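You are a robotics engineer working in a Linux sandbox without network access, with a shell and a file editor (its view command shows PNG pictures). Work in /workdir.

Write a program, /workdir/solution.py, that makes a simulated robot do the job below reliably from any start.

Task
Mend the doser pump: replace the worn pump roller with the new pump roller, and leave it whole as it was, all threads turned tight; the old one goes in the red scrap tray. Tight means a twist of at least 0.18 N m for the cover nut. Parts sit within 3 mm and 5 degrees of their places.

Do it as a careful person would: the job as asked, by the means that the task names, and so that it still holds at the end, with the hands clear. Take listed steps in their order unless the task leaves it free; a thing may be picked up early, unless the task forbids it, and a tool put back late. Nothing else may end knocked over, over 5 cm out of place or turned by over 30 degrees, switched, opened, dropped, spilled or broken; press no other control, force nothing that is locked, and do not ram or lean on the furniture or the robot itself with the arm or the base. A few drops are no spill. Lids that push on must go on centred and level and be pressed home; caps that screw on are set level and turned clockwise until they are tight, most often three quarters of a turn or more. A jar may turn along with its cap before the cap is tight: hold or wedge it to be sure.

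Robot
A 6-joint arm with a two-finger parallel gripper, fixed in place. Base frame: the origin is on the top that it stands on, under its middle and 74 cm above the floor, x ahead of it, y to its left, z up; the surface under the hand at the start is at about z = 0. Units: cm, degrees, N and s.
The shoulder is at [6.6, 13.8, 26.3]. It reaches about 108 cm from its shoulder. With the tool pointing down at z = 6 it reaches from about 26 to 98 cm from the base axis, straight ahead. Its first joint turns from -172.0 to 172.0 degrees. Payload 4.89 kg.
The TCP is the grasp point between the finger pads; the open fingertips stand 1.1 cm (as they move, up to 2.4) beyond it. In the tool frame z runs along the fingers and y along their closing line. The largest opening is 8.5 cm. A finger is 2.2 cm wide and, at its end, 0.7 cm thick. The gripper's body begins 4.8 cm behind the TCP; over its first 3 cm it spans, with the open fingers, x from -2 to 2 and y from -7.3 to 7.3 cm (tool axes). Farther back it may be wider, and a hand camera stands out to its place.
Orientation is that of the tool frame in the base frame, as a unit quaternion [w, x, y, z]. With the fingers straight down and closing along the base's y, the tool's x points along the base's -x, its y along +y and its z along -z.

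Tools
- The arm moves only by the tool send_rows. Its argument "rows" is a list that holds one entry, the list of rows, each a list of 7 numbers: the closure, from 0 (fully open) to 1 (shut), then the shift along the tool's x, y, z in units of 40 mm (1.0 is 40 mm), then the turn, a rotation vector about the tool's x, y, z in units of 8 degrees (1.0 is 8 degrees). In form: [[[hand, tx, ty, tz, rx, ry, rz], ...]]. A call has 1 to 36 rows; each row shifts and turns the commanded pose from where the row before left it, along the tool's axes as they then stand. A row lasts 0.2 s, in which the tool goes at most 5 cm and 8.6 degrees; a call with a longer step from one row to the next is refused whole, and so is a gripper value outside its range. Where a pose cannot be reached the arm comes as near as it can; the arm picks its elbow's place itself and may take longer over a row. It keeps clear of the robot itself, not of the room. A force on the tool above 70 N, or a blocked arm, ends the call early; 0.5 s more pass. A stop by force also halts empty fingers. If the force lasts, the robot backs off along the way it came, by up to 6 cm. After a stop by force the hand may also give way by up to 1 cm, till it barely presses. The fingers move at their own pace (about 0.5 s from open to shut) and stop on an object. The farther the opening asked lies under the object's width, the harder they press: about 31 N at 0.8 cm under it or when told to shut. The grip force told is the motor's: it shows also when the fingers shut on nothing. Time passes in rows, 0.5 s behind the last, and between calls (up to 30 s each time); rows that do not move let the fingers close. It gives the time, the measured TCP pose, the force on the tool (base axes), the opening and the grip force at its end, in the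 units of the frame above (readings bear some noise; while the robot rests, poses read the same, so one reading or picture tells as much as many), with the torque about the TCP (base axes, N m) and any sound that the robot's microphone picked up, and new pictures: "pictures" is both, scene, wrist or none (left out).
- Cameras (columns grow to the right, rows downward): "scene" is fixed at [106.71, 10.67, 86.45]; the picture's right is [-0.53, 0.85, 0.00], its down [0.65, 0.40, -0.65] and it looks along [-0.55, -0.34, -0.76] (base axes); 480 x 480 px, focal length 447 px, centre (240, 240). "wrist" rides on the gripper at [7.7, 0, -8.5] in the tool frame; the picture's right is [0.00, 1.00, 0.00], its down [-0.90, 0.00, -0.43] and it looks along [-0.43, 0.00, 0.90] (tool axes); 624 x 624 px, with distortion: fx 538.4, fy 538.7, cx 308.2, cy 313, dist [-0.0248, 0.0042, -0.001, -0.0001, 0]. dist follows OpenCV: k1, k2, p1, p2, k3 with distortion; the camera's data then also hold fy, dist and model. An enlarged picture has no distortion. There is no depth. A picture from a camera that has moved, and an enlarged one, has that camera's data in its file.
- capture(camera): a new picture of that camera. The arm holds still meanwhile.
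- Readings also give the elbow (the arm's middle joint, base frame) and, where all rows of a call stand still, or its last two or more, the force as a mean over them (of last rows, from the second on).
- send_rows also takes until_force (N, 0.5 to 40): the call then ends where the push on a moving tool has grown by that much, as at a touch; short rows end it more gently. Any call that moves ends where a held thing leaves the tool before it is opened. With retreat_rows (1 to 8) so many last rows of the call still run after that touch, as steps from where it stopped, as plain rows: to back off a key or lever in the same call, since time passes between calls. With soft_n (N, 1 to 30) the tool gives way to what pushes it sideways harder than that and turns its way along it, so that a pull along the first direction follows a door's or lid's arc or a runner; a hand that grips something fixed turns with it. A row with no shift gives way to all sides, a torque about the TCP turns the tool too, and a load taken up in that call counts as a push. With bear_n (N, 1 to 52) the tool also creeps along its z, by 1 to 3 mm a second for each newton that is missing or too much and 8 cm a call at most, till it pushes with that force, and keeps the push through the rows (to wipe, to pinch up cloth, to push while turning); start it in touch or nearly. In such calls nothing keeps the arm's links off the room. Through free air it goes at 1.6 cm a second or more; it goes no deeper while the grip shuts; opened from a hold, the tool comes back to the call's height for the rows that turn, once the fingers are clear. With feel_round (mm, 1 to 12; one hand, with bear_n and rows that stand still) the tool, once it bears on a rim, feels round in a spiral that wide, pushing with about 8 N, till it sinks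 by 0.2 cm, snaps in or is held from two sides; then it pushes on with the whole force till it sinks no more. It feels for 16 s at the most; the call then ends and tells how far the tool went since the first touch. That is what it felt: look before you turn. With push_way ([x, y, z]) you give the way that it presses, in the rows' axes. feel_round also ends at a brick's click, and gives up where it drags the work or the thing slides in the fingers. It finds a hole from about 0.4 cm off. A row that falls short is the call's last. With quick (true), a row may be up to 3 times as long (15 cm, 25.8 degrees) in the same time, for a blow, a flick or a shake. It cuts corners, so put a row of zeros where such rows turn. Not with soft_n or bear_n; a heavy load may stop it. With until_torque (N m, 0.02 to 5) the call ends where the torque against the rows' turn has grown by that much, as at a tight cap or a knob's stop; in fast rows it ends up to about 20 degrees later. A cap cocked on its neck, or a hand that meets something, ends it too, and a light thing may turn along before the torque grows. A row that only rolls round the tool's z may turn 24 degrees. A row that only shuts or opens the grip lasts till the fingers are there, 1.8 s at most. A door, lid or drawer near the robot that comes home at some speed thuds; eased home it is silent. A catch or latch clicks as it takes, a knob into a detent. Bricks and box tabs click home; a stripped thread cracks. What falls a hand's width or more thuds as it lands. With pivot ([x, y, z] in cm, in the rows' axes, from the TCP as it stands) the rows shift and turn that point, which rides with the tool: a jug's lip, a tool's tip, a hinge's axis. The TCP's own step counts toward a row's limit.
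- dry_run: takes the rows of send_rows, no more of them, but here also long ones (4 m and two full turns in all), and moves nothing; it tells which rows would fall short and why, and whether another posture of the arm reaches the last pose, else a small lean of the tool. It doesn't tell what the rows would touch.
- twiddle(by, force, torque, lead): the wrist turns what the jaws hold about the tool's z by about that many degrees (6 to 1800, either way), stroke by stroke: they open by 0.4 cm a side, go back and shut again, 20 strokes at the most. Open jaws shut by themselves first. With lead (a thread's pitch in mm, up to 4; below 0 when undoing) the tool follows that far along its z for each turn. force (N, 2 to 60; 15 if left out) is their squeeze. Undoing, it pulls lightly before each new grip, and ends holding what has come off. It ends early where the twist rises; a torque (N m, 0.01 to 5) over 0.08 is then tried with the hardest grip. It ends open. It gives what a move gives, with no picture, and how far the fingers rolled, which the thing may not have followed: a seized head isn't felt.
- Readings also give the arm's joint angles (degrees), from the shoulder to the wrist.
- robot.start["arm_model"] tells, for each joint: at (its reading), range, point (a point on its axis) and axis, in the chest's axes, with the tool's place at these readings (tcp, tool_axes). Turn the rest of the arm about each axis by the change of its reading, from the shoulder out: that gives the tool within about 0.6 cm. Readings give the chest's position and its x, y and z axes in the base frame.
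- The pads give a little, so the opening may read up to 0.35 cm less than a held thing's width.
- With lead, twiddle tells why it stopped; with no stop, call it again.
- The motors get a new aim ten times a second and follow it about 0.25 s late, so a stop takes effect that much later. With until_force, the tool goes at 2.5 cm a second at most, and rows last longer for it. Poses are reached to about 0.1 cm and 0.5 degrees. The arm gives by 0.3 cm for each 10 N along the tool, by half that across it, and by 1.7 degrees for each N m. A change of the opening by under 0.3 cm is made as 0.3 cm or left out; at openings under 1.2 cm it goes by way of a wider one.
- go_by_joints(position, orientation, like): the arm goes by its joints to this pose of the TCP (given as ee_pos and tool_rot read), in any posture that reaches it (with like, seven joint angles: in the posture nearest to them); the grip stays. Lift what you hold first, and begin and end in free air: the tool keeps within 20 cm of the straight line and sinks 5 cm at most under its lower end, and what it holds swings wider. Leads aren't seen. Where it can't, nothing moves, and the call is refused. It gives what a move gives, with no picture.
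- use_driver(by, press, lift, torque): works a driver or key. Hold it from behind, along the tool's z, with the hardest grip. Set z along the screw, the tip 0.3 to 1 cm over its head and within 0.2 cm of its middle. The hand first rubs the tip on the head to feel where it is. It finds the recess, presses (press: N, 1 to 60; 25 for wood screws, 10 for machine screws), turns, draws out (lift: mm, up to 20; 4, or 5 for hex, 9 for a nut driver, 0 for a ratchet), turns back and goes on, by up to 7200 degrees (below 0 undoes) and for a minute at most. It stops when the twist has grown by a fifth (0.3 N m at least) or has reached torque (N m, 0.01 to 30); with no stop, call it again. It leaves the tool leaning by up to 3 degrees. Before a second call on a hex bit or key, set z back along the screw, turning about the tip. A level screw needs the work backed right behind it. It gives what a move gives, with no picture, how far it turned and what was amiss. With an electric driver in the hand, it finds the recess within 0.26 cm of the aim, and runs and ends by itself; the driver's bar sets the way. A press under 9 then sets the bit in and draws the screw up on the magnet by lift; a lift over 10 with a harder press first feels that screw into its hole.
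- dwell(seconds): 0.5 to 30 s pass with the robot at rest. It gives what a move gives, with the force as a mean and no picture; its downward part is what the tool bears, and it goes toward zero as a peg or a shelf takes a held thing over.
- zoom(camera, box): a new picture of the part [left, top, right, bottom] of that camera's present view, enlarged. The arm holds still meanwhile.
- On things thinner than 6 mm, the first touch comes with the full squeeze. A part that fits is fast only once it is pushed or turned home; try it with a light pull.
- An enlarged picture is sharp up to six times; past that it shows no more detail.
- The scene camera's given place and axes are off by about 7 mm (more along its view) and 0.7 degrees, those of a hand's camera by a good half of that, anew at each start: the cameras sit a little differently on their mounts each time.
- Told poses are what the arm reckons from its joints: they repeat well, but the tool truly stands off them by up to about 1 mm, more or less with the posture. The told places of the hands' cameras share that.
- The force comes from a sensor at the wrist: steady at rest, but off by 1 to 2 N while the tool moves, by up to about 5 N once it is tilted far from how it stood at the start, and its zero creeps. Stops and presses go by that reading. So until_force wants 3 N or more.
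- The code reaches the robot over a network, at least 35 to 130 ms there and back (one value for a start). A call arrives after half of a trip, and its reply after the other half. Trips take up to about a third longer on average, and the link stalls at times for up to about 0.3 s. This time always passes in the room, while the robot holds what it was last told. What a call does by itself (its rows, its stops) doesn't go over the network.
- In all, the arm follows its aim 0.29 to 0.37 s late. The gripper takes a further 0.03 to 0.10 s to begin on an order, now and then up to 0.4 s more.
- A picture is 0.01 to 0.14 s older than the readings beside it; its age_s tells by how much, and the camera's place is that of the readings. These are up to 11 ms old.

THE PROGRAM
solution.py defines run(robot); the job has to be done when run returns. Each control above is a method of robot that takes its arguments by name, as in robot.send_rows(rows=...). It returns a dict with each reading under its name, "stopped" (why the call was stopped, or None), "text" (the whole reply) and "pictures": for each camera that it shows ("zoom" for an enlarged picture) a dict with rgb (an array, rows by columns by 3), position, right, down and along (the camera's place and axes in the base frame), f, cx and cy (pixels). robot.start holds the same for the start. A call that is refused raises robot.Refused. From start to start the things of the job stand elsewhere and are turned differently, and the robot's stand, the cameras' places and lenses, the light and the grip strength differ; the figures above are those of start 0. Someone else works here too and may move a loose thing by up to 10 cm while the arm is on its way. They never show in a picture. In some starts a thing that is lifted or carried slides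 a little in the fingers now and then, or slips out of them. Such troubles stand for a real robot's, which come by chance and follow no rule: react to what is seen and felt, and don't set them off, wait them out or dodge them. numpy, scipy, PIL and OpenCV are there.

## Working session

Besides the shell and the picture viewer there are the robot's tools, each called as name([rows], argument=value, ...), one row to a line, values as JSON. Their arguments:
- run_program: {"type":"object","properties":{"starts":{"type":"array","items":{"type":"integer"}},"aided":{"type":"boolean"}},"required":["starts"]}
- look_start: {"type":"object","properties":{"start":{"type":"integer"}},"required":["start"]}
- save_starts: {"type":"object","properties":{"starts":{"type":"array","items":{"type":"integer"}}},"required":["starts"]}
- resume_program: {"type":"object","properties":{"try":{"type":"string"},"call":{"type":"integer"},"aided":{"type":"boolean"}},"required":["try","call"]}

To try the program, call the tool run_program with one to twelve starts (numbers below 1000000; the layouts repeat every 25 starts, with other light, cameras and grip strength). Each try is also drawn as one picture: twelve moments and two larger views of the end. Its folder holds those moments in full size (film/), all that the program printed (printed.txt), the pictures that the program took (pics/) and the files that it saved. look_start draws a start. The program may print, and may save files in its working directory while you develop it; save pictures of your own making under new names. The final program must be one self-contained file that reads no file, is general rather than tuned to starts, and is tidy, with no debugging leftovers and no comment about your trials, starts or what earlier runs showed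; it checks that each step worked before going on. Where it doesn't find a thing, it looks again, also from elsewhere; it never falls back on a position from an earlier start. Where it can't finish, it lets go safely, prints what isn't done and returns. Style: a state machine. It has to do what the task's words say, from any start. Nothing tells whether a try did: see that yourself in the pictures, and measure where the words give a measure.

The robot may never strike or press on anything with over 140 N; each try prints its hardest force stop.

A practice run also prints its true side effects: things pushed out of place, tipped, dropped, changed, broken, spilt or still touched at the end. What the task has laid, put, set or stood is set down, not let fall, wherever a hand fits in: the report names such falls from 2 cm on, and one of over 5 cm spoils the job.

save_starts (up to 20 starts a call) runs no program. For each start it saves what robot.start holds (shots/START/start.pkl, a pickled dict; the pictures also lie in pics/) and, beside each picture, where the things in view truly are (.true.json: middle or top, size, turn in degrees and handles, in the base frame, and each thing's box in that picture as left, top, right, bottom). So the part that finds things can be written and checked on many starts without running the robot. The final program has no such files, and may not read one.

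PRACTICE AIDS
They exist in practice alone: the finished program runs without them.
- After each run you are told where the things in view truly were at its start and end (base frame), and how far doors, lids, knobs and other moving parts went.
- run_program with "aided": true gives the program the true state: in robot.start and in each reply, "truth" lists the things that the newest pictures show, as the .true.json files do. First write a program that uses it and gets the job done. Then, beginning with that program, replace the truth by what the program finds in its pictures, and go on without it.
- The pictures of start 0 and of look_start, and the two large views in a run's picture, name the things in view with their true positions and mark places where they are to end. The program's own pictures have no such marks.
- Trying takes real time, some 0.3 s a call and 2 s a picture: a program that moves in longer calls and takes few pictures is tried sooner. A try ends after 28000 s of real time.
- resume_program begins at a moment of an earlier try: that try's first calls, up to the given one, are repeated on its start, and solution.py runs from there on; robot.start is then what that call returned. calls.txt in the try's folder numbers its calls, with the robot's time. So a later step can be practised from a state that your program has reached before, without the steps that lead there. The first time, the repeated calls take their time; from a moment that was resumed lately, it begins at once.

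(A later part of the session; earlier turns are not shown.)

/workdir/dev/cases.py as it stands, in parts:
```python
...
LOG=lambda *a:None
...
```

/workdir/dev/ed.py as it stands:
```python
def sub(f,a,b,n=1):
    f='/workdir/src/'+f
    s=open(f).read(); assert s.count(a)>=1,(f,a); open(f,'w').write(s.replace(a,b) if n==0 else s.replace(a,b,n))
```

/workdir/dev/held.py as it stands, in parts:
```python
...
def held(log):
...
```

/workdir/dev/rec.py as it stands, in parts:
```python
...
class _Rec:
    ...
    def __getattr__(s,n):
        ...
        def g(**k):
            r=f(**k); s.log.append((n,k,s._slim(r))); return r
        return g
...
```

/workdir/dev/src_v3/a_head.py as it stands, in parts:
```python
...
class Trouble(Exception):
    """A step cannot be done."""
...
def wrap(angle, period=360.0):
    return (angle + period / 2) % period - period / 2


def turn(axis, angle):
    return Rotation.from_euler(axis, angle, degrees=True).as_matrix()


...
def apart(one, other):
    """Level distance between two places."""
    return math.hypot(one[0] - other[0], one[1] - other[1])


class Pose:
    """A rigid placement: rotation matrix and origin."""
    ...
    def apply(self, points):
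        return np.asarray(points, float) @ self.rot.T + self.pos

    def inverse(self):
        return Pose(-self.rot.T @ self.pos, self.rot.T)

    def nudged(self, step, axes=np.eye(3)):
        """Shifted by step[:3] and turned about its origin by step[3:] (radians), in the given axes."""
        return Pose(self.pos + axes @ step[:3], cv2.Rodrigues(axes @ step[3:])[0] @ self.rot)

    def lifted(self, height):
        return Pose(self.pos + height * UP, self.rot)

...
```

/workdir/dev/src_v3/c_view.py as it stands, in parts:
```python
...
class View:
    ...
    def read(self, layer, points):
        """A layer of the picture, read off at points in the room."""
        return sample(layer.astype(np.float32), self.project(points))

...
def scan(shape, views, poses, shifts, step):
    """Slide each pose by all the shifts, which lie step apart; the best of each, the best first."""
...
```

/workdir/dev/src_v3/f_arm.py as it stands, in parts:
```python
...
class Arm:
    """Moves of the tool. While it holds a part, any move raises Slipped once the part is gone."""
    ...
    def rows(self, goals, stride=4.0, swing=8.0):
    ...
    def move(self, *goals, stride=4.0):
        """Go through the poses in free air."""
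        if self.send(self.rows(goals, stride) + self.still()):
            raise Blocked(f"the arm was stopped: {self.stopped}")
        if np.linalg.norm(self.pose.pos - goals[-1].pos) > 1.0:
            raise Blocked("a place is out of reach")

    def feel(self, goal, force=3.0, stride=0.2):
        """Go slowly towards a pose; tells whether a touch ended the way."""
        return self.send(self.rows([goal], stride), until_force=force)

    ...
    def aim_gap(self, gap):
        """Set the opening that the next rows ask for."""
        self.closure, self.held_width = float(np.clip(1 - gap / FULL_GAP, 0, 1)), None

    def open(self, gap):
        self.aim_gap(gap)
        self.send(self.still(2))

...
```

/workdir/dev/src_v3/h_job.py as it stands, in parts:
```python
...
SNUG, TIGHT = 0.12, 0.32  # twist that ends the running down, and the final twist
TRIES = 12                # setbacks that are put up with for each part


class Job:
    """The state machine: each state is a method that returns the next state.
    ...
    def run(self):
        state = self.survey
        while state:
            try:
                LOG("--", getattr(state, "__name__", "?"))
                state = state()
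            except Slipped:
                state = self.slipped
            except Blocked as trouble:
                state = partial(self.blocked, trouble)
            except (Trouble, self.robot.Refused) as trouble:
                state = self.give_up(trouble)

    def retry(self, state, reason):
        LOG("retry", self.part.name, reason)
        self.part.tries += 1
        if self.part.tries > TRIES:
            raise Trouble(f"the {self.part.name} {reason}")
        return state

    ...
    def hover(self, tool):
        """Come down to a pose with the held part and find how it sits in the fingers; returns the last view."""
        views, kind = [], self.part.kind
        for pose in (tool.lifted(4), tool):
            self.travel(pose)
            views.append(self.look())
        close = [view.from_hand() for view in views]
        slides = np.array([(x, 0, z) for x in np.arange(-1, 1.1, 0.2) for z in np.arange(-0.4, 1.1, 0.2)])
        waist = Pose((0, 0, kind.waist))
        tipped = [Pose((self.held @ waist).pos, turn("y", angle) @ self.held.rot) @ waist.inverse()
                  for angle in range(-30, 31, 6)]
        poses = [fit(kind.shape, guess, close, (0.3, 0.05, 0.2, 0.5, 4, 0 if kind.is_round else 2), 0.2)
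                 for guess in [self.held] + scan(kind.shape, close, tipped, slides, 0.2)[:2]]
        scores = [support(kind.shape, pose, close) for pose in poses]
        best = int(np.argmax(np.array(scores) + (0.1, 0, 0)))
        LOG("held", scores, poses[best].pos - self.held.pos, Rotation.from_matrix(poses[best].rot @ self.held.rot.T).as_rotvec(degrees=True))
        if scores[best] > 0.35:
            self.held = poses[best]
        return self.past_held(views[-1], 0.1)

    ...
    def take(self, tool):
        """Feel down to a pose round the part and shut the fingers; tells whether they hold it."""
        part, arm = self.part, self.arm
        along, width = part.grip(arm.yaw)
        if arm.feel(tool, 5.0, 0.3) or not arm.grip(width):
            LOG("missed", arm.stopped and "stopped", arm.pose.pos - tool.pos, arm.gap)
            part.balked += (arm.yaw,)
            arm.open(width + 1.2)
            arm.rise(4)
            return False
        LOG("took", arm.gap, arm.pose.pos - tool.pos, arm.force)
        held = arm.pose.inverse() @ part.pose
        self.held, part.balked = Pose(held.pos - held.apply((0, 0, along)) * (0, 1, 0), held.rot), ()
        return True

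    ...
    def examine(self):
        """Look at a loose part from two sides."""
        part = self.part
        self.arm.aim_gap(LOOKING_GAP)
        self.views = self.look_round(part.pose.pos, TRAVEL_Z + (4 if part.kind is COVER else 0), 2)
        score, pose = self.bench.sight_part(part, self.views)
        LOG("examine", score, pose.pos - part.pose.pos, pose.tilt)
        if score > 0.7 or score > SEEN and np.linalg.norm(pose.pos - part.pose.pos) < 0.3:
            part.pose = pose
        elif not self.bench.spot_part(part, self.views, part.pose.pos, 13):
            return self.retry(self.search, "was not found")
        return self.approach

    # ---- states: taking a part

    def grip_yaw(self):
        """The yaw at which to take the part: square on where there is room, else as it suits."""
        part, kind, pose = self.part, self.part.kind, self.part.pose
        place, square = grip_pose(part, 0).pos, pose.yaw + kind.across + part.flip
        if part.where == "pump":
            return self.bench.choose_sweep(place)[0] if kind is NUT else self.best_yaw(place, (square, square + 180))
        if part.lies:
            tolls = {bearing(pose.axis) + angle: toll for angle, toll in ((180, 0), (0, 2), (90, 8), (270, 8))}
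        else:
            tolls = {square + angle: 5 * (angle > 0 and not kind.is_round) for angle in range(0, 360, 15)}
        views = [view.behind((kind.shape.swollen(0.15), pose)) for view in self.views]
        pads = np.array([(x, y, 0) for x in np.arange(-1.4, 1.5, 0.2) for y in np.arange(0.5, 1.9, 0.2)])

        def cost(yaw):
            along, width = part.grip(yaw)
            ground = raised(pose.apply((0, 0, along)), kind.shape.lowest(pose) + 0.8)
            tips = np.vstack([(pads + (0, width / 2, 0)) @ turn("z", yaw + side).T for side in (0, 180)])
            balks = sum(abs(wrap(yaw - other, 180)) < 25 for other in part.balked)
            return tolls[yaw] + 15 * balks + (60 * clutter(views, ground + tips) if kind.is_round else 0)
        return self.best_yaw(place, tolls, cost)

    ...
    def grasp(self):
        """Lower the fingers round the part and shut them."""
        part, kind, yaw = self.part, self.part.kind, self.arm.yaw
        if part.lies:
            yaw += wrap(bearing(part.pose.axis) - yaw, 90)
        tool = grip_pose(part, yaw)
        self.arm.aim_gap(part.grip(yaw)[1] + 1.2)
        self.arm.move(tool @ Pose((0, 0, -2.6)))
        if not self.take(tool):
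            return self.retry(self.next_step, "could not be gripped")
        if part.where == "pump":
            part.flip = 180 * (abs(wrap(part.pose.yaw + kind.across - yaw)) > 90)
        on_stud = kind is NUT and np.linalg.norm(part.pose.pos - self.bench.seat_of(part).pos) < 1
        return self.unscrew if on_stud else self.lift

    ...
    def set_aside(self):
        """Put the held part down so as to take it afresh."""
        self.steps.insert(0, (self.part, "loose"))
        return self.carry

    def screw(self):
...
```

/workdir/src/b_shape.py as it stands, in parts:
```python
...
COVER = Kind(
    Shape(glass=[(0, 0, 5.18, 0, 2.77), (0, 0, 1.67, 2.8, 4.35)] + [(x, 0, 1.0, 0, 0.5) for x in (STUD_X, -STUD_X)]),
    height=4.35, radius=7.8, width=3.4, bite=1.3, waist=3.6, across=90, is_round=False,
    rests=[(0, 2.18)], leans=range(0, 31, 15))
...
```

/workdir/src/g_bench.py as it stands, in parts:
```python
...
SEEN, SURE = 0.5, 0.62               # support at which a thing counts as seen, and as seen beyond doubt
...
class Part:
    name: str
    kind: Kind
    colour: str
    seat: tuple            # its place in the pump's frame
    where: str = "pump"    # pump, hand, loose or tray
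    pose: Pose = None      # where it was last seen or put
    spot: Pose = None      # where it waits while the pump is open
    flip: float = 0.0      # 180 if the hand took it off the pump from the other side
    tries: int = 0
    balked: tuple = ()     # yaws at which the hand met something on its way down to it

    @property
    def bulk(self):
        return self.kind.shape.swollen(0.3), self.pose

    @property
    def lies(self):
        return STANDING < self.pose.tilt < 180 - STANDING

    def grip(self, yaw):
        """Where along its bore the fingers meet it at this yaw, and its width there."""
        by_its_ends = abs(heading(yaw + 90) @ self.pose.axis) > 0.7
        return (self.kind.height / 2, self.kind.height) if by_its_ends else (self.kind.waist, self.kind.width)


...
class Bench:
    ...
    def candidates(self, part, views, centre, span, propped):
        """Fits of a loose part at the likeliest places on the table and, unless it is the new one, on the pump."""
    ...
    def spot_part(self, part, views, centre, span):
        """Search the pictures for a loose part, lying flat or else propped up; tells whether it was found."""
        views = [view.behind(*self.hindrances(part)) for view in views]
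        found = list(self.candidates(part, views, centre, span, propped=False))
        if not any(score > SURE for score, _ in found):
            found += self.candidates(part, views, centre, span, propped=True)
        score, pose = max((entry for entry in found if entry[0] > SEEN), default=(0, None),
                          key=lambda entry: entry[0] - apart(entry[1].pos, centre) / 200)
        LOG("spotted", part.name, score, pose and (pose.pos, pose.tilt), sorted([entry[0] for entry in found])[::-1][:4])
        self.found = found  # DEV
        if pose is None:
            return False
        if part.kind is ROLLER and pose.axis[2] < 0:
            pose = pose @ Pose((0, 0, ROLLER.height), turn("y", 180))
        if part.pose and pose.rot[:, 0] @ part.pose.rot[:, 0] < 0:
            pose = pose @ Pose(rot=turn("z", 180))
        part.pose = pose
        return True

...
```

```bash
cd /workdir; cat > /tmp/e.py <<'E'
exec(open('/workdir/dev/ed.py').read())
sub('g_bench.py','''    balked: tuple = ()     # yaws at which the hand met something on its way down to it
''','''    balked: tuple = ()     # yaws at which the hand met something on its way down to it
    missed: tuple = ()     # places at which a close look did not find it
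''')
sub('g_bench.py','''    @property
    def lies(self):''','''    @property
    def middle(self):
        return self.pose.apply((0, 0, self.kind.height / 2))

    @property
    def lies(self):''')
sub('g_bench.py','''        found = list(self.candidates(part, views, centre, span, propped=False))
        if not any(score > SURE for score, _ in found):
            found += self.candidates(part, views, centre, span, propped=True)
''','''        taken = [other.middle for other in self.parts if other is not part and other.pose and other.kind is not COVER]
        found = []
        for propped in (False, True):
            if not any(score > SURE for score, _ in found):
                for score, pose in self.candidates(part, views, centre, span, propped):
                    middle = pose.apply((0, 0, part.kind.height / 2))
                    if part.kind is COVER or all(np.linalg.norm(middle - place) > 1.8 for place in taken):
                        found.append((score - 0.15 * sum(apart(middle, place) < 2 for place in part.missed), pose))
''')
sub('h_job.py','''        elif not self.bench.spot_part(part, self.views, part.pose.pos, 13):
            return self.retry(self.search, "was not found")
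        return self.approach
''','''        elif not self.bench.spot_part(part, self.views, part.pose.pos, 13):
            part.missed += (part.middle,)
            return self.retry(self.search, "was not found")
        if self.goal == "tray" and self.bench.tray is not None and apart(part.middle, self.bench.tray) < 7.4:
            part.where = "tray"
            return self.step_done
        return self.approach
''')
sub('h_job.py','''        """Feel down to a pose round the part and shut the fingers; tells whether they hold it."""
        part, arm = self.part, self.arm
        along, width = part.grip(arm.yaw)
        if arm.feel(tool, 5.0, 0.3) or not arm.grip(width):
            LOG("missed", arm.stopped and "stopped", arm.pose.pos - tool.pos, arm.gap)
''','''        """Feel down to a pose round the part and shut the fingers; tells whether they hold it.

        Where the fingers land on something, each further attempt makes do with a shallower grip."""
        part, arm = self.part, self.arm
        along, width = part.grip(arm.yaw)
        landed = arm.feel(tool, 5.0, 0.3)
        deep_enough = not landed or np.linalg.norm(arm.pose.pos - tool.pos) < min(0.3 + 0.4 * len(part.balked), 1.8)
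        if landed and deep_enough:
            arm.move(arm.pose.lifted(0.15))
        if not (deep_enough and arm.grip(width)):
            LOG("missed", landed, arm.pose.pos - tool.pos, arm.gap)
''')
sub('h_job.py','''        self.held, part.balked = Pose(held.pos - held.apply((0, 0, along)) * (0, 1, 0), held.rot), ()
''','''        self.held = Pose(held.pos - held.apply((0, 0, along)) * (0, 1, 0), held.rot)
        part.balked = part.missed = ()
''')
sub('h_job.py','''        self.arm.aim_gap(part.grip(yaw)[1] + 1.2)
''','''        self.arm.aim_gap(part.grip(yaw)[1] + (0.6 if len(part.balked) in (2, 3, 6, 7) else 1.2))
''')
sub('h_job.py','''            tolls = {square + angle: 5 * (angle > 0 and not kind.is_round) for angle in range(0, 360, 15)}
''','''            tolls = {square + angle: 0 if kind.is_round else {0: 0, 180: 4}.get(angle, 8 + abs(wrap(angle, 180)) / 5)
                     for angle in range(0, 360, 15)}
''')
sub('h_job.py','''        self.steps.insert(0, (self.part, "loose"))
        return self.carry
''','''        self.steps.insert(0, (self.part, "loose"))
        return self.retry(self.carry, "cannot be held square")
''')
sub('h_job.py','''        tipped = [Pose((self.held @ waist).pos, turn("y", angle) @ self.held.rot) @ waist.inverse()
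                  for angle in range(-30, 31, 6)]
''','''        tipped = [Pose((self.held @ waist).pos, turn("y", tip) @ self.held.rot @ turn("z", spin)) @ waist.inverse()
                  for tip in range(-30, 31, 6) for spin in ([0] if kind.is_round else range(-16, 17, 4))]
''')
sub('h_job.py','scan(kind.shape, close, tipped, slides, 0.2)[:2]]','scan(kind.shape, close, tipped, slides, 0.2)[:4]]')
sub('h_job.py','''        best = int(np.argmax(np.array(scores) + (0.1, 0, 0)))
''','''        best = int(np.argmax([scores[0] + 0.1, *scores[1:]]))
''')
sub('h_job.py','''        state = self.survey
        while state:
            try:
                LOG("--", getattr(state, "__name__", "?"))
                state = state()
''','''        state, count = self.survey, 0
        while state:
            try:
                count += 1
                if count > MOST_STATES:
                    raise Trouble("there were too many setbacks")
                LOG("--", getattr(state, "__name__", "?"))
                state = state()
''')
sub('h_job.py','''TRIES = 12                # setbacks that are put up with for each part
''','''TRIES = 14                # setbacks that are put up with for each part
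MOST_STATES = 400
''')
sub('../dev/rec.py','''            r=f(**k); s.log''','''            if len(s.log)>1000 or _time.time()-s.log[0][2]['real']>4500: raise RuntimeError('practice limit')
            r=f(**k); s.log''')
E
python /tmp/e.py; cat > dev/x3.py <<'E'
# practice only: let go of the carried part at random moments, to exercise the recovery
import random as _rnd
_job=[]; _send=Arm.send; _init=Job.__init__; _drops=[]
def _i(self,robot):
    _init(self,robot); _job.append(self); _rnd.seed(int(abs(robot.start['ee_pos'][0]*1000+robot.start['ee_pos'][1]*77))+_SEED)
Job.__init__=_i
def _s(self,rows,**o):
    j=_job[0] if _job else None
    if j and j.steps and self.held_width and j.part.where=='hand' and len(rows)>4 and len(_drops)<4:
        lifting=o.get('until_force')==40.0
        if _rnd.random()<(0.2 if lifting else 0 if o else 0.03*len(rows)/8):
            k=_rnd.randrange(len(rows)-3 if lifting else 1,len(rows)); _send(self,rows[:k])
            if lifting: _send(self,self.rows([self.pose.lifted(_rnd.uniform(0.1,1.5)).nudged(np.r_[_rnd.gauss(0,.1),_rnd.gauss(0,.1),0,_rnd.gauss(0,.05),_rnd.gauss(0,.05),0])]))
            self.open(self.gap+0.8); _drops.append(1); LOG('DROP',j.part.name,j.goal,self.pose.pos,'pump frame',j.bench.pump.inverse().apply(self.pose.pos))
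            self.open(0.0); raise Slipped
    return _send(self,rows,**o)
Arm.send=_s
_SEED=2
E
dev/build.sh dev/x3.py; rm -rf dev/src_v4; cp -r src dev/src_v4; export OMP_NUM_THREADS=1 OPENBLAS_NUM_THREADS=1; (timeout 570 python dev/cases.py '01[235]*' q 0 > /tmp/c0.txt 2>&1 & timeout 570 python dev/cases.py '01[235]*' q 1 > /tmp/c1.txt 2>&1; wait); cat /tmp/c0.txt /tmp/c1.txt
```

```text
1696 solution.py
Counter({'ok  ': 15})
Counter({'ok  ': 14})
```

```bash
cd /workdir; ls; ls runs | tail -20; wc -l src/*.py; cat dev/build.sh; cat dev/x3.py; cat dev/rec.py
```

```text
dev
m.png
m1.png
pics
runs
shots
solution.py
src
start0
015_start31
015_start33
015_start34
015_start35
015_start36
015_start53
015_start6
015_start9
016_start0
016_start1
016_start10
016_start11
016_start2
016_start3
016_start4
016_start5
016_start6
016_start7
016_start8
016_start9
  104 src/a_head.py
  128 src/b_shape.py
  237 src/c_view.py
  112 src/d_find.py
   39 src/e_chart.py
  165 src/f_arm.py
  249 src/g_bench.py
  613 src/h_job.py
 1647 total
#!/bin/bash
cd /workdir; cat src/*.py dev/rec.py $1 > solution.py; python -m pyflakes solution.py 2>/dev/null; python -c "import ast;ast.parse(open('solution.py').read())"; wc -l solution.py
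# practice only: let go of the carried part at random moments, to exercise the recovery
import random as _rnd
_job=[]; _send=Arm.send; _init=Job.__init__; _drops=[]
def _i(self,robot):
    _init(self,robot); _job.append(self); _rnd.seed(int(abs(robot.start['ee_pos'][0]*1000+robot.start['ee_pos'][1]*77))+_SEED)
Job.__init__=_i
def _s(self,rows,**o):
    j=_job[0] if _job else None
    if j and j.steps and self.held_width and j.part.where=='hand' and len(rows)>4 and len(_drops)<4:
        lifting=o.get('until_force')==40.0
        if _rnd.random()<(0.2 if lifting else 0 if o else 0.03*len(rows)/8):
            k=_rnd.randrange(len(rows)-3 if lifting else 1,len(rows)); _send(self,rows[:k])
            if lifting: _send(self,self.rows([self.pose.lifted(_rnd.uniform(0.1,1.5)).nudged(np.r_[_rnd.gauss(0,.1),_rnd.gauss(0,.1),0,_rnd.gauss(0,.05),_rnd.gauss(0,.05),0])]))
            self.open(self.gap+0.8); _drops.append(1); LOG('DROP',j.part.name,j.goal,self.pose.pos,'pump frame',j.bench.pump.inverse().apply(self.pose.pos))
            self.open(0.0); raise Slipped
    return _send(self,rows,**o)
Arm.send=_s
_SEED=2


# ---- development wrapper (not part of the final program) ----
import pickle as _pk, time as _time
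_L=[]; _REC=[]
def _f(x):
    if isinstance(x,(float,np.floating)): return f'{x:.2f}'
    if isinstance(x,(list,tuple,np.ndarray)): return '['+' '.join(_f(v) for v in x)+']'
    return str(x)
def LOG(*a):
    _L.append(f'{len(_REC[0].log)-1 if _REC else 0:4d} '+' '.join(_f(x) for x in a)); open('trace.txt','a').write(_L[-1]+'\n')
class _Rec:
    def __init__(s, robot):
        s._r=robot; s.start=robot.start; s.Refused=robot.Refused; s.log=[('start',{},s._slim(robot.start))]
    def _slim(s,r):
        r=dict(r); r['real']=_time.time()
        if r.get('pictures'):
            r['pictures']={k:{**v,'rgb':cv2.imencode('.png',np.ascontiguousarray(v['rgb']))[1]} for k,v in r['pictures'].items()}
        return r
    def __getattr__(s,n):
        f=getattr(s._r,n)
        def g(**k):
            if len(s.log)>1000 or _time.time()-s.log[0][2]['real']>4500: raise RuntimeError('practice limit')
            r=f(**k); s.log.append((n,k,s._slim(r))); return r
        return g
_run=run
def run(robot):
    rec=_Rec(robot); _REC.append(rec); t=_time.time()
    try: _run(rec)
    finally:
        _pk.dump(rec.log,open('log.pkl','wb')); print('real',round(_time.time()-t),'retries',sum('retry' in l for l in _L))
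```

```bash
cd /workdir; cat src/a_head.py src/b_shape.py src/c_view.py
```

```text
"""Mend the doser pump: swap its worn roller for the new one and close it up again.

Parts are found by fitting the edges of simple solid models to the hand camera's pictures.
Units are cm, degrees, N and N m; places are in the base frame unless a name says otherwise.
"""
import copy
import itertools
import math
from contextlib import suppress
from dataclasses import dataclass
from functools import cached_property, partial

import cv2
import numpy as np
from scipy import ndimage
from scipy.spatial.transform import Rotation

UP = np.array([0.0, 0.0, 1.0])


class Trouble(Exception):
    """A step cannot be done."""


class Blocked(Trouble):
    """The arm did not get where it was sent."""


class Slipped(Exception):
    """The held part has left the fingers."""


# ---------------------------------------------------------------- geometry

def unit(vector):
    return vector / np.maximum(np.linalg.norm(vector, axis=-1, keepdims=True), 1e-9)


def wrap(angle, period=360.0):
    return (angle + period / 2) % period - period / 2


def turn(axis, angle):
    return Rotation.from_euler(axis, angle, degrees=True).as_matrix()


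def bearing(vector):
    return math.degrees(math.atan2(vector[1], vector[0]))


def heading(angle):
    return np.array([math.cos(math.radians(angle)), math.sin(math.radians(angle)), 0.0])


def raised(place, z):
    return np.array([place[0], place[1], z], float)


def levelling(axis):
    """The least rotation that points an axis up."""
    return Rotation.align_vectors([UP], [axis])[0].as_matrix()


def apart(one, other):
    """Level distance between two places."""
    return math.hypot(one[0] - other[0], one[1] - other[1])


class Pose:
    """A rigid placement: rotation matrix and origin."""

    def __init__(self, pos=(0, 0, 0), rot=np.eye(3)):
        self.pos = np.array(pos, float)
        self.rot = np.array(rot, float)

    def __matmul__(self, other):
        return Pose(self.apply(other.pos), self.rot @ other.rot)

    def apply(self, points):
        return np.asarray(points, float) @ self.rot.T + self.pos

    def inverse(self):
        return Pose(-self.rot.T @ self.pos, self.rot.T)

    def nudged(self, step, axes=np.eye(3)):
        """Shifted by step[:3] and turned about its origin by step[3:] (radians), in the given axes."""
        return Pose(self.pos + axes @ step[:3], cv2.Rodrigues(axes @ step[3:])[0] @ self.rot)

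    def lifted(self, height):
        return Pose(self.pos + height * UP, self.rot)

    @property
    def axis(self):
        return self.rot[:, 2]

    @property
    def yaw(self):
        return bearing(self.rot[:, 0])

    @property
    def tilt(self):
        return math.degrees(math.acos(np.clip(self.rot[2, 2], -1, 1)))


# ---------------------------------------------------------------- models

def circle(x, y, radius, z):
    count = int(np.clip(22 * radius, 14, 72))
    angle = (np.arange(count) + 0.5) * 2 * np.pi / count
    cos, sin, zero = np.cos(angle), np.sin(angle), np.zeros(count)
    return np.c_[x + radius * cos, y + radius * sin, z + zero], np.c_[-sin, cos, zero]


def line(start, end, spacing=0.3):
    start, end = np.array(start, float), np.array(end, float)
    count = max(2, round(np.linalg.norm(end - start) / spacing))
    share = (np.arange(count)[:, None] + 0.5) / count
    return start + share * (end - start), np.tile(unit(end - start), (count, 1))


class Shape:
    """Edges of a thing: upright drums (x, y, radius, foot, top) and marks (points, tangents).

    Drums hide what lies behind them, glass drums do not."""

    def __init__(self, drums=(), glass=(), marks=()):
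        self.drums, self.glass, self.marks = list(drums), list(glass), list(marks)

    def __add__(self, other):
        return Shape(self.drums + other.drums, self.glass + other.glass, self.marks + other.marks)

    def at(self, x, y, z):
        def shifted(drums):
            return [(a + x, b + y, r, foot + z, top + z) for a, b, r, foot, top in drums]
        marks = [(points + (x, y, z), tangents) for points, tangents in self.marks]
        return Shape(shifted(self.drums), shifted(self.glass), marks)

    def swollen(self, margin):
        """A solid that wraps the shape, glass and all."""
        return Shape([(x, y, r + margin, foot - margin, top + margin)
                      for x, y, r, foot, top in self.drums + self.glass])

    def lowest(self, pose):
        """Height of the lowest point of the shape at a pose."""
        sag = math.sin(math.radians(pose.tilt))
        return min(pose.apply((x, y, z))[2] - radius * sag
                   for x, y, radius, *ends in self.drums + self.glass for z in ends)

    def outline(self, eye):
        """Points and tangents of the edges seen from eye, all in the shape's frame."""
        edges = list(self.marks)
        for x, y, radius, foot, top in self.drums + self.glass:
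            edges += [circle(x, y, radius, foot), circle(x, y, radius, top)]
            distance = apart(eye, (x, y))
            if distance > 1.5 * radius:
                spread = math.degrees(math.acos(radius / distance))
                for side in (-spread, spread):
                    at = (x, y, 0) + radius * heading(bearing(eye[:2] - (x, y)) + side)
                    edges.append(line(raised(at, foot), raised(at, top)))
        points, tangents = (np.vstack(column) for column in zip(*edges))
        seen = ~self.hides(points, eye)
        return points[seen], tangents[seen]

    def hides(self, points, eye):
        way = eye - points
        way[np.abs(way) < 1e-9] = 1e-9
        hidden = np.zeros(points.shape[:-1], bool)
        for x, y, radius, foot, top in self.drums:
            off = points[..., :2] - (x, y)
            a, b = (way[..., :2] ** 2).sum(-1), (off * way[..., :2]).sum(-1)
            root = np.sqrt(np.maximum(b * b - a * ((off ** 2).sum(-1) - (radius - 0.02) ** 2), 0))
            low, high = ((z - points[..., 2]) / way[..., 2] for z in (foot + 0.02, top - 0.02))
            enter = np.maximum(np.maximum((-b - root) / a, np.minimum(low, high)), 0)
            hidden |= np.minimum((-b + root) / a, np.maximum(low, high)) > enter
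        return hidden


@dataclass
class Kind:
    """A sort of part. Its frame has z along its bore and the origin under its foot."""
    shape: Shape
    height: float
    radius: float       # of its footprint
    width: float        # where it is gripped
    bite: float         # how far the fingertips reach below its top
    waist: float        # where along its bore it is gripped when it lies
    across: float       # the hand's yaw in the part's frame, for a grip on the pump
    is_round: bool
    rests: list         # ways to lie: tilt, and the height of its middle
    leans: range        # tilts to try when it is propped on something


# The pump's frame lies on the table under the rotor, x towards a stud, the hoses at -y.
STUD_X, PIN_Y = 6.8, 2.5
BODY_TOP, RING_TOP, STUD_TOP, PIN_TOP, COVER_TOP, PUMP_TOP = 5.8, 7.2, 9.2, 9.5, 10.0, 11.6
ROLLER_SEAT, BRIDGE_SEAT, COVER_SEAT, NUT_SEAT = 6.2, 8.6, 7.2, 7.7
BOARD_TOP, TRAY_FLOOR, TRAY_RIM = 0.8, 0.4, 3.0
PITCH, THREAD = 0.1, 0.6

HOUSING = Shape(
    drums=[(x, 0, 0.9, BODY_TOP, RING_TOP) for x in (STUD_X, -STUD_X)] + [(0, 0, 5.2, BODY_TOP, RING_TOP)],
    marks=[circle(0, 0, 4.6, RING_TOP)]
    + [line((-7.4, y, 5.65), (7.4, y, 5.65), 0.7) for y in (-8.94, 6.94)]
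    + [line((x, -8, 5.65), (x, 6, 5.65), 0.7) for x in (-8.34, 8.34)])
PUMP_BULK = Shape([(0, 0, 5.4, 0, PUMP_TOP), (STUD_X, 0, 1.5, 0, PUMP_TOP), (-STUD_X, 0, 1.5, 0, PUMP_TOP),
                   (0, -1, 9.2, 0, 7.2)] + [(x, y, 3.0, 0, BODY_TOP) for x in (6, -6) for y in (4.6, -6.6)])
PUMP_COLOURS = [
    ("green", BODY_TOP, lambda x, y: (abs(x) < 8) & (abs(y + 1) < 7.6) & (np.hypot(x, y) > 8)),
    ("teal", 6.6, lambda x, y: (abs(abs(x) - 2) < 0.6) & (abs(y + 7.7) < 0.9)),
    ("glass", 8.0, lambda x, y: np.hypot(x, y) < 4.5),
    ("black", 9.0, lambda x, y: np.hypot(abs(x) - STUD_X, y) < 1.0)]

NUT = Kind(
    Shape(drums=[(0, 0, 0.78, 0, 2.6), (0, 0, 1.295, 2.6, 3.83)]),
    height=3.83, radius=1.3, width=2.6, bite=1.2, waist=3.1, across=0, is_round=True,
    rests=[(0, 1.92), (79, 1.14), (180, 1.92)], leans=range(0, 181, 20))
COVER = Kind(
    Shape(glass=[(0, 0, 5.18, 0, 2.77), (0, 0, 1.67, 2.8, 4.35)] + [(x, 0, 1.0, 0, 0.5) for x in (STUD_X, -STUD_X)]),
    height=4.35, radius=7.8, width=3.4, bite=1.3, waist=3.6, across=90, is_round=False,
    rests=[(0, 2.18)], leans=range(0, 31, 15))
BRIDGE = Kind(
    Shape(drums=[(0, 0, 1.08, 0, 2.05)] + [(0, y, 0.9, 0, 0.5) for y in (PIN_Y, -PIN_Y)],
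          marks=[circle(0, y, 0.42, z) for y in (PIN_Y, -PIN_Y) for z in (0, 0.5)]
          + [line((x, y, 0.5), (x, 1.8 * y, 0.5)) for x in (0.6, -0.6) for y in (1, -1)]),
    height=2.05, radius=3.4, width=2.2, bite=1.3, waist=1.75, across=90, is_round=False,
    rests=[(0, 1.03), (90, 1.08), (180, 1.03)], leans=range(0, 181, 30))
ROLLER = Kind(
    Shape(drums=[(0, 0, 1.25, 0, 2.39)], marks=[circle(0, 0, 0.42, z) for z in (0, 2.39)]),
    height=2.39, radius=1.25, width=2.5, bite=1.15, waist=1.5, across=90, is_round=True,
    rests=[(0, 1.2), (25, 1.6), (90, 1.25)], leans=range(0, 91, 18))


# ---------------------------------------------------------------- pictures

def tip_length(gap):
    """How far the fingertips stand beyond the TCP at this opening."""
    return float(np.interp(gap, [0, 2.5, 4, 5.5, 7, 8.5], [2.4, 2.36, 2.22, 1.98, 1.62, 1.1]))


def sample(image, pixels):
    flat = pixels.reshape(-1, 2).astype(np.float32)
    padded = np.pad(flat, ((0, -len(flat) % 1024), (0, 0))).reshape(-1, 1024, 2)
    values = cv2.remap(image, padded, None, cv2.INTER_LINEAR, borderMode=cv2.BORDER_REPLICATE)
    return values.reshape(-1, *image.shape[2:])[:len(flat)].reshape(*pixels.shape[:-1], *image.shape[2:])


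def table_grey(rgb, cast=None):
    """Colour of the table, the commonest grey of a picture; cast is its hue where that is known."""
    pixels = rgb.reshape(-1, 3)[::7] + 1
    hue = pixels if cast is None else pixels / cast
    off = np.abs(hue / hue.sum(1, keepdims=True) - 1 / 3).max(1)
    grey = (off < (0.045 if cast is None else 0.025)) & (pixels.mean(1) > 0.6 * np.median(pixels))
    colour = np.median(pixels[grey] if grey.sum() > 50 else pixels, axis=0)
    return colour if cast is None else cast * colour.mean() / cast.mean()


def tint(colours, name):
    """How well colours, relative to the table's, suit a colour name: from 0 to 1."""
    red, green, blue = np.moveaxis(colours, -1, 0) / (colours.sum(-1) + 0.1)
    value = {
        "green": lambda: np.minimum((green - red) / 0.02, (colours[..., 1] - 0.6) / 0.2),
        "teal": lambda: (np.minimum(green, blue) - red - 0.06) / 0.1,
        "glass": lambda: (blue - red) / 0.04,
        "brown": lambda: np.minimum(red - green, 2 * (green - blue)) / 0.1,
        "red": lambda: (red - green - 2 * np.abs(green - blue) - 0.1) / 0.15,
        "yellow": lambda: np.minimum(green - blue - 0.1, 0.2 - (red - green)) / 0.06,
        "black": lambda: (0.95 - colours.max(-1)) / 0.6,
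        "white": lambda: np.log(np.where(red - blue > 0.12, 0.85, colours.min(-1)) / 0.6) / 1.2,
    }[name]()
    return np.clip(value, 0, 1).astype(np.float32)


class View:
    """A picture with its camera. Tool, gap and blocks (shape, pose) tell what is in the camera's way."""

    def __init__(self, picture, tool=None, gap=None, mount=np.zeros(6), cast=None):
        self.rgb = np.asarray(picture["rgb"], np.float32)
        self.focal = np.array([picture["f"], picture.get("fy", picture["f"])])
        self.centre = np.array([picture["cx"], picture["cy"]]) - 0.5
        self.dist = np.array(picture.get("dist", np.zeros(5)), float)
        axes = np.column_stack([picture["right"], picture["down"], picture["along"]])
        self.told = Pose(picture["position"], Rotation.from_matrix(axes).as_matrix())
        self.tool, self.gap, self.cast, self.blocks = tool, gap, cast, []
        self.camera = self.mounted(mount)
        self.slopes = {}

    def mounted(self, mount):
        return self.told @ Pose().nudged(mount)

    def behind(self, *blocks):
        """The same view with more things in its way."""
        view = copy.copy(self)
        view.blocks = self.blocks + list(blocks)
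        return view

    def from_hand(self):
        """The same view in the tool's frame, in which a held part stands still."""
        view = copy.copy(self)
        view.camera, view.tool = self.tool.inverse() @ self.camera, Pose()
        return view

    @cached_property
    def colours(self):
        return ((cv2.GaussianBlur(self.rgb, (0, 0), 1.0) + 1) / table_grey(self.rgb, self.cast)).astype(np.float32)

    @cached_property
    def smooth(self):
        """Where the picture has no edges."""
        across, down, grain = self.slope(1.5)
        rough = np.sqrt((across ** 2 + down ** 2).sum(-1)) > 3 * grain + 0.012 * self.rgb.mean(-1)
        return ~ndimage.binary_closing(ndimage.binary_opening(rough), iterations=2)

    def project(self, points, camera=None):
        camera = camera or self.camera
        local = (points - camera.pos) @ camera.rot
        depth = np.maximum(local[..., 2], 0.1)
        x, y = np.clip(local[..., 0] / depth, -1.5, 1.5), np.clip(local[..., 1] / depth, -1.5, 1.5)
        k1, k2, p1, p2, k3 = self.dist
        r2 = x * x + y * y
        gain = 1 + r2 * (k1 + r2 * (k2 + r2 * k3))
        bent = np.stack([x * gain + 2 * p1 * x * y + p2 * (r2 + 2 * x * x),
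                         y * gain + p1 * (r2 + 2 * y * y) + 2 * p2 * x * y], -1)
        return bent * self.focal + self.centre

    def scale(self, place):
        """Pixels per cm at a place."""
        return self.focal[0] / np.linalg.norm(place - self.camera.pos)

    def read(self, layer, points):
        """A layer of the picture, read off at points in the room."""
        return sample(layer.astype(np.float32), self.project(points))

    def shows(self, points):
        pixels = self.project(points)
        shown = ((pixels > 3) & (pixels < np.array(self.rgb.shape[1::-1]) - 4)).all(-1)
        inside = points[shown]
        hidden = np.zeros(len(inside), bool) if self.tool is None else self.behind_fingers(inside)
        for shape, pose in self.blocks:
            hidden |= shape.hides(pose.inverse().apply(inside), pose.inverse().apply(self.camera.pos))
        shown[shown.copy()] = ~hidden
        return shown

    def behind_fingers(self, points):
        eye = self.tool.inverse().apply(self.camera.pos)
        way = self.tool.inverse().apply(points) - eye
        way[np.abs(way) < 1e-9] = 1e-9
        half, tip = self.gap / 2, tip_length(self.gap)
        hidden = np.zeros(len(points), bool)
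        for side in (1, -1):
            for corners in ([(-1.3, half - 0.08, -6), (1.3, half + 1.0, tip + 0.15)],
                            [(-1.3, half + 0.5, -6), (1.3, half + 1.8, tip - 1.2)],
                            [(-2.2, half - 0.3, -6), (2.2, half + 4.0, tip - 3.6)]):
                low, high = ((np.array(corner) * (1, side, 1) - eye) / way for corner in corners)
                enter, leave = np.minimum(low, high).max(-1), np.maximum(low, high).min(-1)
                hidden |= (enter < leave) & (enter < 1)
        return hidden

    def slope(self, blur):
        """Colour gradients across and down at this blur, and the level of their grain."""
        if blur not in self.slopes:
            smooth = cv2.GaussianBlur(self.rgb, (0, 0), blur)
            across, down = (cv2.Scharr(smooth, cv2.CV_32F, *way, scale=blur / 32) for way in ((1, 0), (0, 1)))
            grain = np.percentile(np.sqrt((across ** 2 + down ** 2).sum(-1)), 35)
            self.slopes[blur] = across, down, max(float(grain), 0.25)
        return self.slopes[blur]

    def strength(self, pixels, normals, blur):
        """Gradient along the normals less that across them, in units of the grain."""
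        across, down, grain = self.slope(blur)
        gx, gy = sample(across, pixels), sample(down, pixels)
        nx, ny = normals[..., :1], normals[..., 1:]
        along = np.linalg.norm(gx * nx + gy * ny, axis=-1)
        return (along - np.linalg.norm(gy * nx - gx * ny, axis=-1)) / grain

    def edges(self, shape, pose):
        """The shape's visible edge points in its own frame, their pixels and picture normals."""
        points, tangents = shape.outline(pose.inverse().apply(self.camera.pos))
        shown = self.shows(pose.apply(points))
        points, tangents = points[shown], tangents[shown]
        pixels = self.project(pose.apply(points))
        run = unit(self.project(pose.apply(points + 0.01 * tangents)) - pixels)
        _, spaced = np.unique(np.round(pixels / (0.22 * self.scale(pose.pos))) @ (1, 1e4), return_index=True)
        return points[spaced], pixels[spaced], run[spaced, ::-1] * (1, -1)

    def match(self, shape, pose, reach):
        """For each edge point, the picture's best edge within reach pixels along its normal."""
        points, pixels, normals = self.edges(shape, pose)
        if len(points) == 0:
            return points, pixels, normals, np.zeros(0)
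        steps = np.arange(-reach - 1, reach + 1.1, 0.5)
        probes = pixels[:, None] + steps[:, None] * normals[:, None]
        side = 1.5 * normals[:, None, ::-1] * (1, -1)
        profile = sum(self.strength(probes + k * side, normals[:, None], 1.0) for k in (-1, 0, 1)) / 3
        before, middle, after = profile[:, :-2], profile[:, 1:-1], profile[:, 2:]
        peaks = np.where((middle >= before) & (middle > after), np.maximum(middle, 0), 0)
        best = np.argmax(np.sqrt(peaks) * np.exp(-(steps[1:-1] / reach) ** 2), axis=1)
        index = np.arange(len(points)), best
        bend = np.minimum(before[index] - 2 * middle[index] + after[index], -1e-6)
        offset = steps[1:-1][best] + np.clip(0.25 * (before[index] - after[index]) / bend, -0.5, 0.5)
        return points, pixels + offset[:, None] * normals, normals, np.clip((peaks[index] - 1.2) / 3, 0, 1)

    def hits(self, shape, pose):
        """For each visible edge point of the shape, whether it lies on an edge of the picture."""
        slack = max(1.3, 0.05 * self.scale(pose.pos))
        points, found, _, weights = self.match(shape, pose, math.ceil(slack) + 1)
        miss = np.linalg.norm(found - self.project(pose.apply(points)), axis=1)
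        return np.minimum(2 * weights, 1) * (miss < slack)


def support(shape, pose, views):
    """Share of the shape's visible edges that the pictures bear out."""
    hits = np.concatenate([view.hits(shape, pose) for view in views])
    return float(hits.sum() / max(len(hits), 30))


def fit(shape, pose, views, slack, reach=0.4, axes=np.eye(3), mount=None):
    """Move the pose till the shape's edges lie on the pictures' edges.

    slack holds how far it may shift (cm) and turn (degrees) along and about the given axes.
    With mount, the hand camera's mounting error is fitted too and returned with the pose."""
    spread = np.r_[slack[:3], np.radians(slack[3:])]
    state = np.zeros(6)
    if mount is not None:
        spread = np.r_[spread, [0.5] * 3, [0.012] * 3]
        state = np.r_[state, mount]
    spread = np.maximum(spread, 1e-5)
    for share in (1, 1, 0.6, 0.35, 0.2, 0):
        if mount is not None:
            for view in views:
                view.camera = view.mounted(state[6:])
        widths = [max(2, round(share * reach * view.scale(pose.pos))) for view in views]
        matches = [view.match(shape, pose.nudged(state[:6], axes), width) for view, width in zip(views, widths)]
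        trust = np.concatenate([match[3] for match in matches])
        softness = np.concatenate([np.full(len(match[3]), 0.3 * width) for match, width in zip(matches, widths)])

        def misses(values):
            placed = pose.nudged(values[:6], axes)
            cameras = [None if mount is None else view.mounted(values[6:]) for view in views]
            return np.concatenate([((view.project(placed.apply(points), camera) - found) * normals).sum(1)
                                   for view, camera, (points, found, normals, _) in zip(views, cameras, matches)])

        miss = misses(state)
        slopes = np.column_stack([(misses(state + step) - miss) / 1e-4 for step in 1e-4 * np.eye(len(state))])
        step = np.zeros(len(state))
        for _ in range(5):
            weighted = slopes.T * trust / (1 + ((miss + slopes @ step) / softness) ** 2) / 4
            step = -np.linalg.solve(weighted @ slopes + np.diag(spread ** -2), weighted @ miss + state / spread ** 2)
        state = state + step
    placed = pose.nudged(state[:6], axes)
    return placed if mount is None else (placed, state[6:])


def scan(shape, views, poses, shifts, step):
    """Slide each pose by all the shifts, which lie step apart; the best of each, the best first."""
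    ranked = []
    for pose in poses:
        total, count = np.zeros(len(shifts)), 0
        for view in views:
            points, _, normals = view.edges(shape, pose)
            if len(points):
                keep = np.linspace(0, len(points) - 1, min(len(points), 70)).astype(int)
                pixels = view.project(pose.apply(points[keep]) + shifts[:, None])
                blur = float(np.clip(round(0.5 * step * view.scale(pose.pos)), 1, 5))
                strength = np.maximum(view.strength(pixels, normals[keep], blur), 0)
                total, count = total + (strength / (strength + 4)).sum(1), count + len(keep)
        ranked.append((total.max() / max(count, 30), Pose(pose.pos + shifts[total.argmax()], pose.rot)))
    return [pose for _, pose in sorted(ranked, key=lambda entry: -entry[0])]
```

```bash
cd /workdir; cat src/d_find.py src/e_chart.py
```

```text
# ---------------------------------------------------------------- finding things

CELL = 0.5


def plane(centre, span, z, step=CELL):
    """A level square of points round a centre; the first index runs along x."""
    side = np.arange(-span, span + step / 2, step)
    x, y = np.meshgrid(centre[0] + side, centre[1] + side, indexing="ij")
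    return np.stack([x, y, np.full_like(x, z)], -1)


def painted(views, colour, points):
    """The mean tint that the pictures show at the points, and whether any shows them."""
    shown = [view.shows(points) for view in views]
    total = sum(view.read(tint(view.colours, colour), points) * mask for view, mask in zip(views, shown))
    return (total / np.maximum(sum(shown), 1)).astype(np.float32), sum(shown) > 0


def search_pump(view, centre, span, pattern=PUMP_COLOURS):
    """Where the pump's colour pattern fits one picture best: a score and the rough pose."""
    layers = [painted([view], colour, plane(centre, span, z))[0] for colour, z, _ in pattern]
    places, stencil = plane(centre, span, 0), plane((0, 0), 12, 0)
    best = 0.0, None
    for yaw in range(0, 360, 4):
        x, y, _ = np.moveaxis(stencil @ turn("z", yaw), -1, 0)
        score = 1.0
        for layer, (_, _, region) in zip(layers, pattern):
            kernel = region(x, y).astype(np.float32)
            score = score * cv2.filter2D(layer, -1, kernel / kernel.sum(), borderType=cv2.BORDER_CONSTANT)
        if score.max() > best[0]:
            best = score.max(), Pose(places[np.unravel_index(score.argmax(), score.shape)], turn("z", yaw))
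    return best


def search_tray(views, centre, span):
    """The middle of the red tray, or None."""
    places = plane(centre, span, TRAY_RIM / 2)
    red = ndimage.binary_closing(painted(views, "red", places)[0] > 0.4, iterations=2)
    depth = ndimage.distance_transform_edt(red) * CELL
    return raised(places[depth > depth.max() - 0.8].mean(0), TRAY_FLOOR) if depth.max() > 3.5 else None


def patches(part, views, places, weights, count):
    """The places where a patch of the part's colour and size stands out most in all pictures alike."""
    sigma = 0.45 * min(part.kind.radius, 5) / CELL
    total, seeing = 0.0, 0
    for view in views:
        layer, shown = painted([view], part.colour, places)
        inner, outer = (ndimage.gaussian_filter(layer, size) / (ndimage.gaussian_filter(shown * 1.0, size) + 1e-3)
                        for size in (sigma, 3 * sigma))
        total, seeing = total + np.maximum(inner - outer, 0) ** 0.7 * shown, seeing + shown
    relief = total / (seeing + 2)
    peaks = (relief == ndimage.maximum_filter(relief, int(4 * sigma) + 1)) & (relief * weights > 0.02)
    return places[peaks][np.argsort(-(relief * weights)[peaks])][:count]


def resting_poses(kind, middle, tilt):
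    """The ways in which a part may lie at this tilt with its middle at a place."""
    level, step = tilt % 180 == 0, 20 if kind.is_round else 10
    yaws = [0] if level and kind.is_round else range(0, 180 if level else 360, step)
    return [Pose(middle, turn("z", yaw) @ turn("y", tilt)) @ Pose((0, 0, -kind.height / 2)) for yaw in yaws]


def colour_lead(part, pose, views):
    """By how much the part's top suits its colour better than the ground round it does."""
    kind = part.kind
    middle = pose.apply((0, 0, kind.height / 2))
    if 45 < pose.tilt < 135:
        inside = pose.apply([(0, 0, share * kind.height) for share in (0.6, 0.7, 0.8)]) + 0.45 * kind.width * UP
    else:
        inside = pose.apply(circle(0, 0, 0.33 * kind.width, kind.height if pose.tilt < 90 else 0)[0])
    outside = circle(middle[0], middle[1], kind.radius + 1.8, middle[2])[0]
    (inner, inner_shown), (outer, outer_shown) = (painted(views, part.colour, ring) for ring in (inside, outside))
    if not inner_shown.any() or not outer_shown.any():
        return 0.0
    return float(np.median(inner[inner_shown]) - np.percentile(outer[outer_shown], 40))


def clutter(views, points):
    """Share of the points at which the pictures show edges."""
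    rough = np.concatenate([view.read(~view.smooth, points)[view.shows(points)] for view in views])
    return float(rough.sum() / max(len(rough), 1))


def refine(part, pose, views, reach=0.4, by_colour=True, propped=False):
    """Fit a resting part to the pictures: its support and its pose. Colours mislead in the hand's shadow."""
    lean = 8 if propped or abs(pose.axis[2]) < 0.998 else 0
    slack = (0.5, 0.5, 0.5 if propped else 0.15, lean, lean, 0 if part.kind.is_round and not lean else 6)
    pose = fit(part.kind.shape, pose, views, slack, reach)
    suits = np.clip(colour_lead(part, pose, views) / 0.08, 0, 1) if by_colour else 1
    return support(part.kind.shape, pose, views) * suits - (0.05 if lean else 0), pose


def search_part(part, views, place, floors, propped):
    """Fits of the part near a place, lying on one of the floors or else propped on something above them."""
    kind, views = part.kind, [view for view in views if view.shows(place[None])[0]]
    if propped:
        span, step = min(0.9 + kind.radius / 2, 2.7), 0.3
        rests = [(tilt, np.arange(floors[0] + 1.1, floors[-1] + 2.6, 0.9)) for tilt in kind.leans]
    else:
        span, step = 1.5, 0.25
        rests = [(tilt, np.add(floors, height)) for tilt, height in kind.rests]
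    found = []
    for tilt, heights in rests if views else []:
        shifts = np.vstack([plane((0, 0), span, z, step).reshape(-1, 3) for z in heights])
        for pose in scan(kind.shape, views, resting_poses(kind, raised(place, 0), tilt), shifts, step)[:3]:
            found.append(refine(part, pose, views, propped=propped))
            if propped and found[-1][0] > 0.3:
                found.append(refine(part, found[-1][1], views, propped=propped))
    return found

# ---------------------------------------------------------------- free room

def even_grey(view, points):
    share = view.colours / view.colours.sum(-1, keepdims=True)
    grey = (np.abs(share - 1 / 3).max(-1) < 0.022) & (view.colours.mean(-1) > 0.5)
    return view.read(ndimage.minimum_filter(grey & view.smooth, 3), points) > 0.5


def distance_outside(region):
    """Distance of each cell from a region, below zero inside it."""
    return (ndimage.distance_transform_edt(~region) - ndimage.distance_transform_edt(region)) * CELL


class Chart:
    """The table from above: where it is bare, and where something tall may stand."""
    SPAN = 62.0

    def __init__(self, views, pump):
        self.cells = plane(pump.pos, self.SPAN, 0)
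        local = pump.inverse().apply(self.cells)
        on_pump = (abs(local[..., 0]) < 8.4) & (abs(local[..., 1] + 1) < 8)
        views = [view.behind((PUMP_BULK, pump)) for view in views]
        shown = [view.shows(self.cells) for view in views]
        even = np.any(shown, 0) & np.all([even_grey(view, self.cells) | ~mask for view, mask in zip(views, shown)], 0)
        labels, _ = ndimage.label(ndimage.binary_opening(even, iterations=2))
        areas = np.bincount(labels[np.linalg.norm(local, axis=-1) < 30], minlength=2) * CELL ** 2
        table = np.isin(labels, 1 + np.flatnonzero(areas[1:] > 100))
        low = table | (distance_outside(on_pump) < 1)
        for colour, z in (("yellow", BOARD_TOP), ("red", TRAY_RIM / 2)):
            low |= ndimage.binary_opening(painted(views, colour, self.cells + z * UP)[0] > 0.3, iterations=8)
        bulky = ~low & (distance_outside(distance_outside(low) > 3.2) < 4.7)
        self.to_things = distance_outside(~table)
        self.to_tall = distance_outside(bulky)

    def read(self, layer, points):
        index = np.round((points[..., :2] - self.cells[0, 0, :2]) / CELL).astype(int)
        return layer[tuple(np.moveaxis(np.clip(index, 0, len(layer) - 1), -1, 0))]
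```

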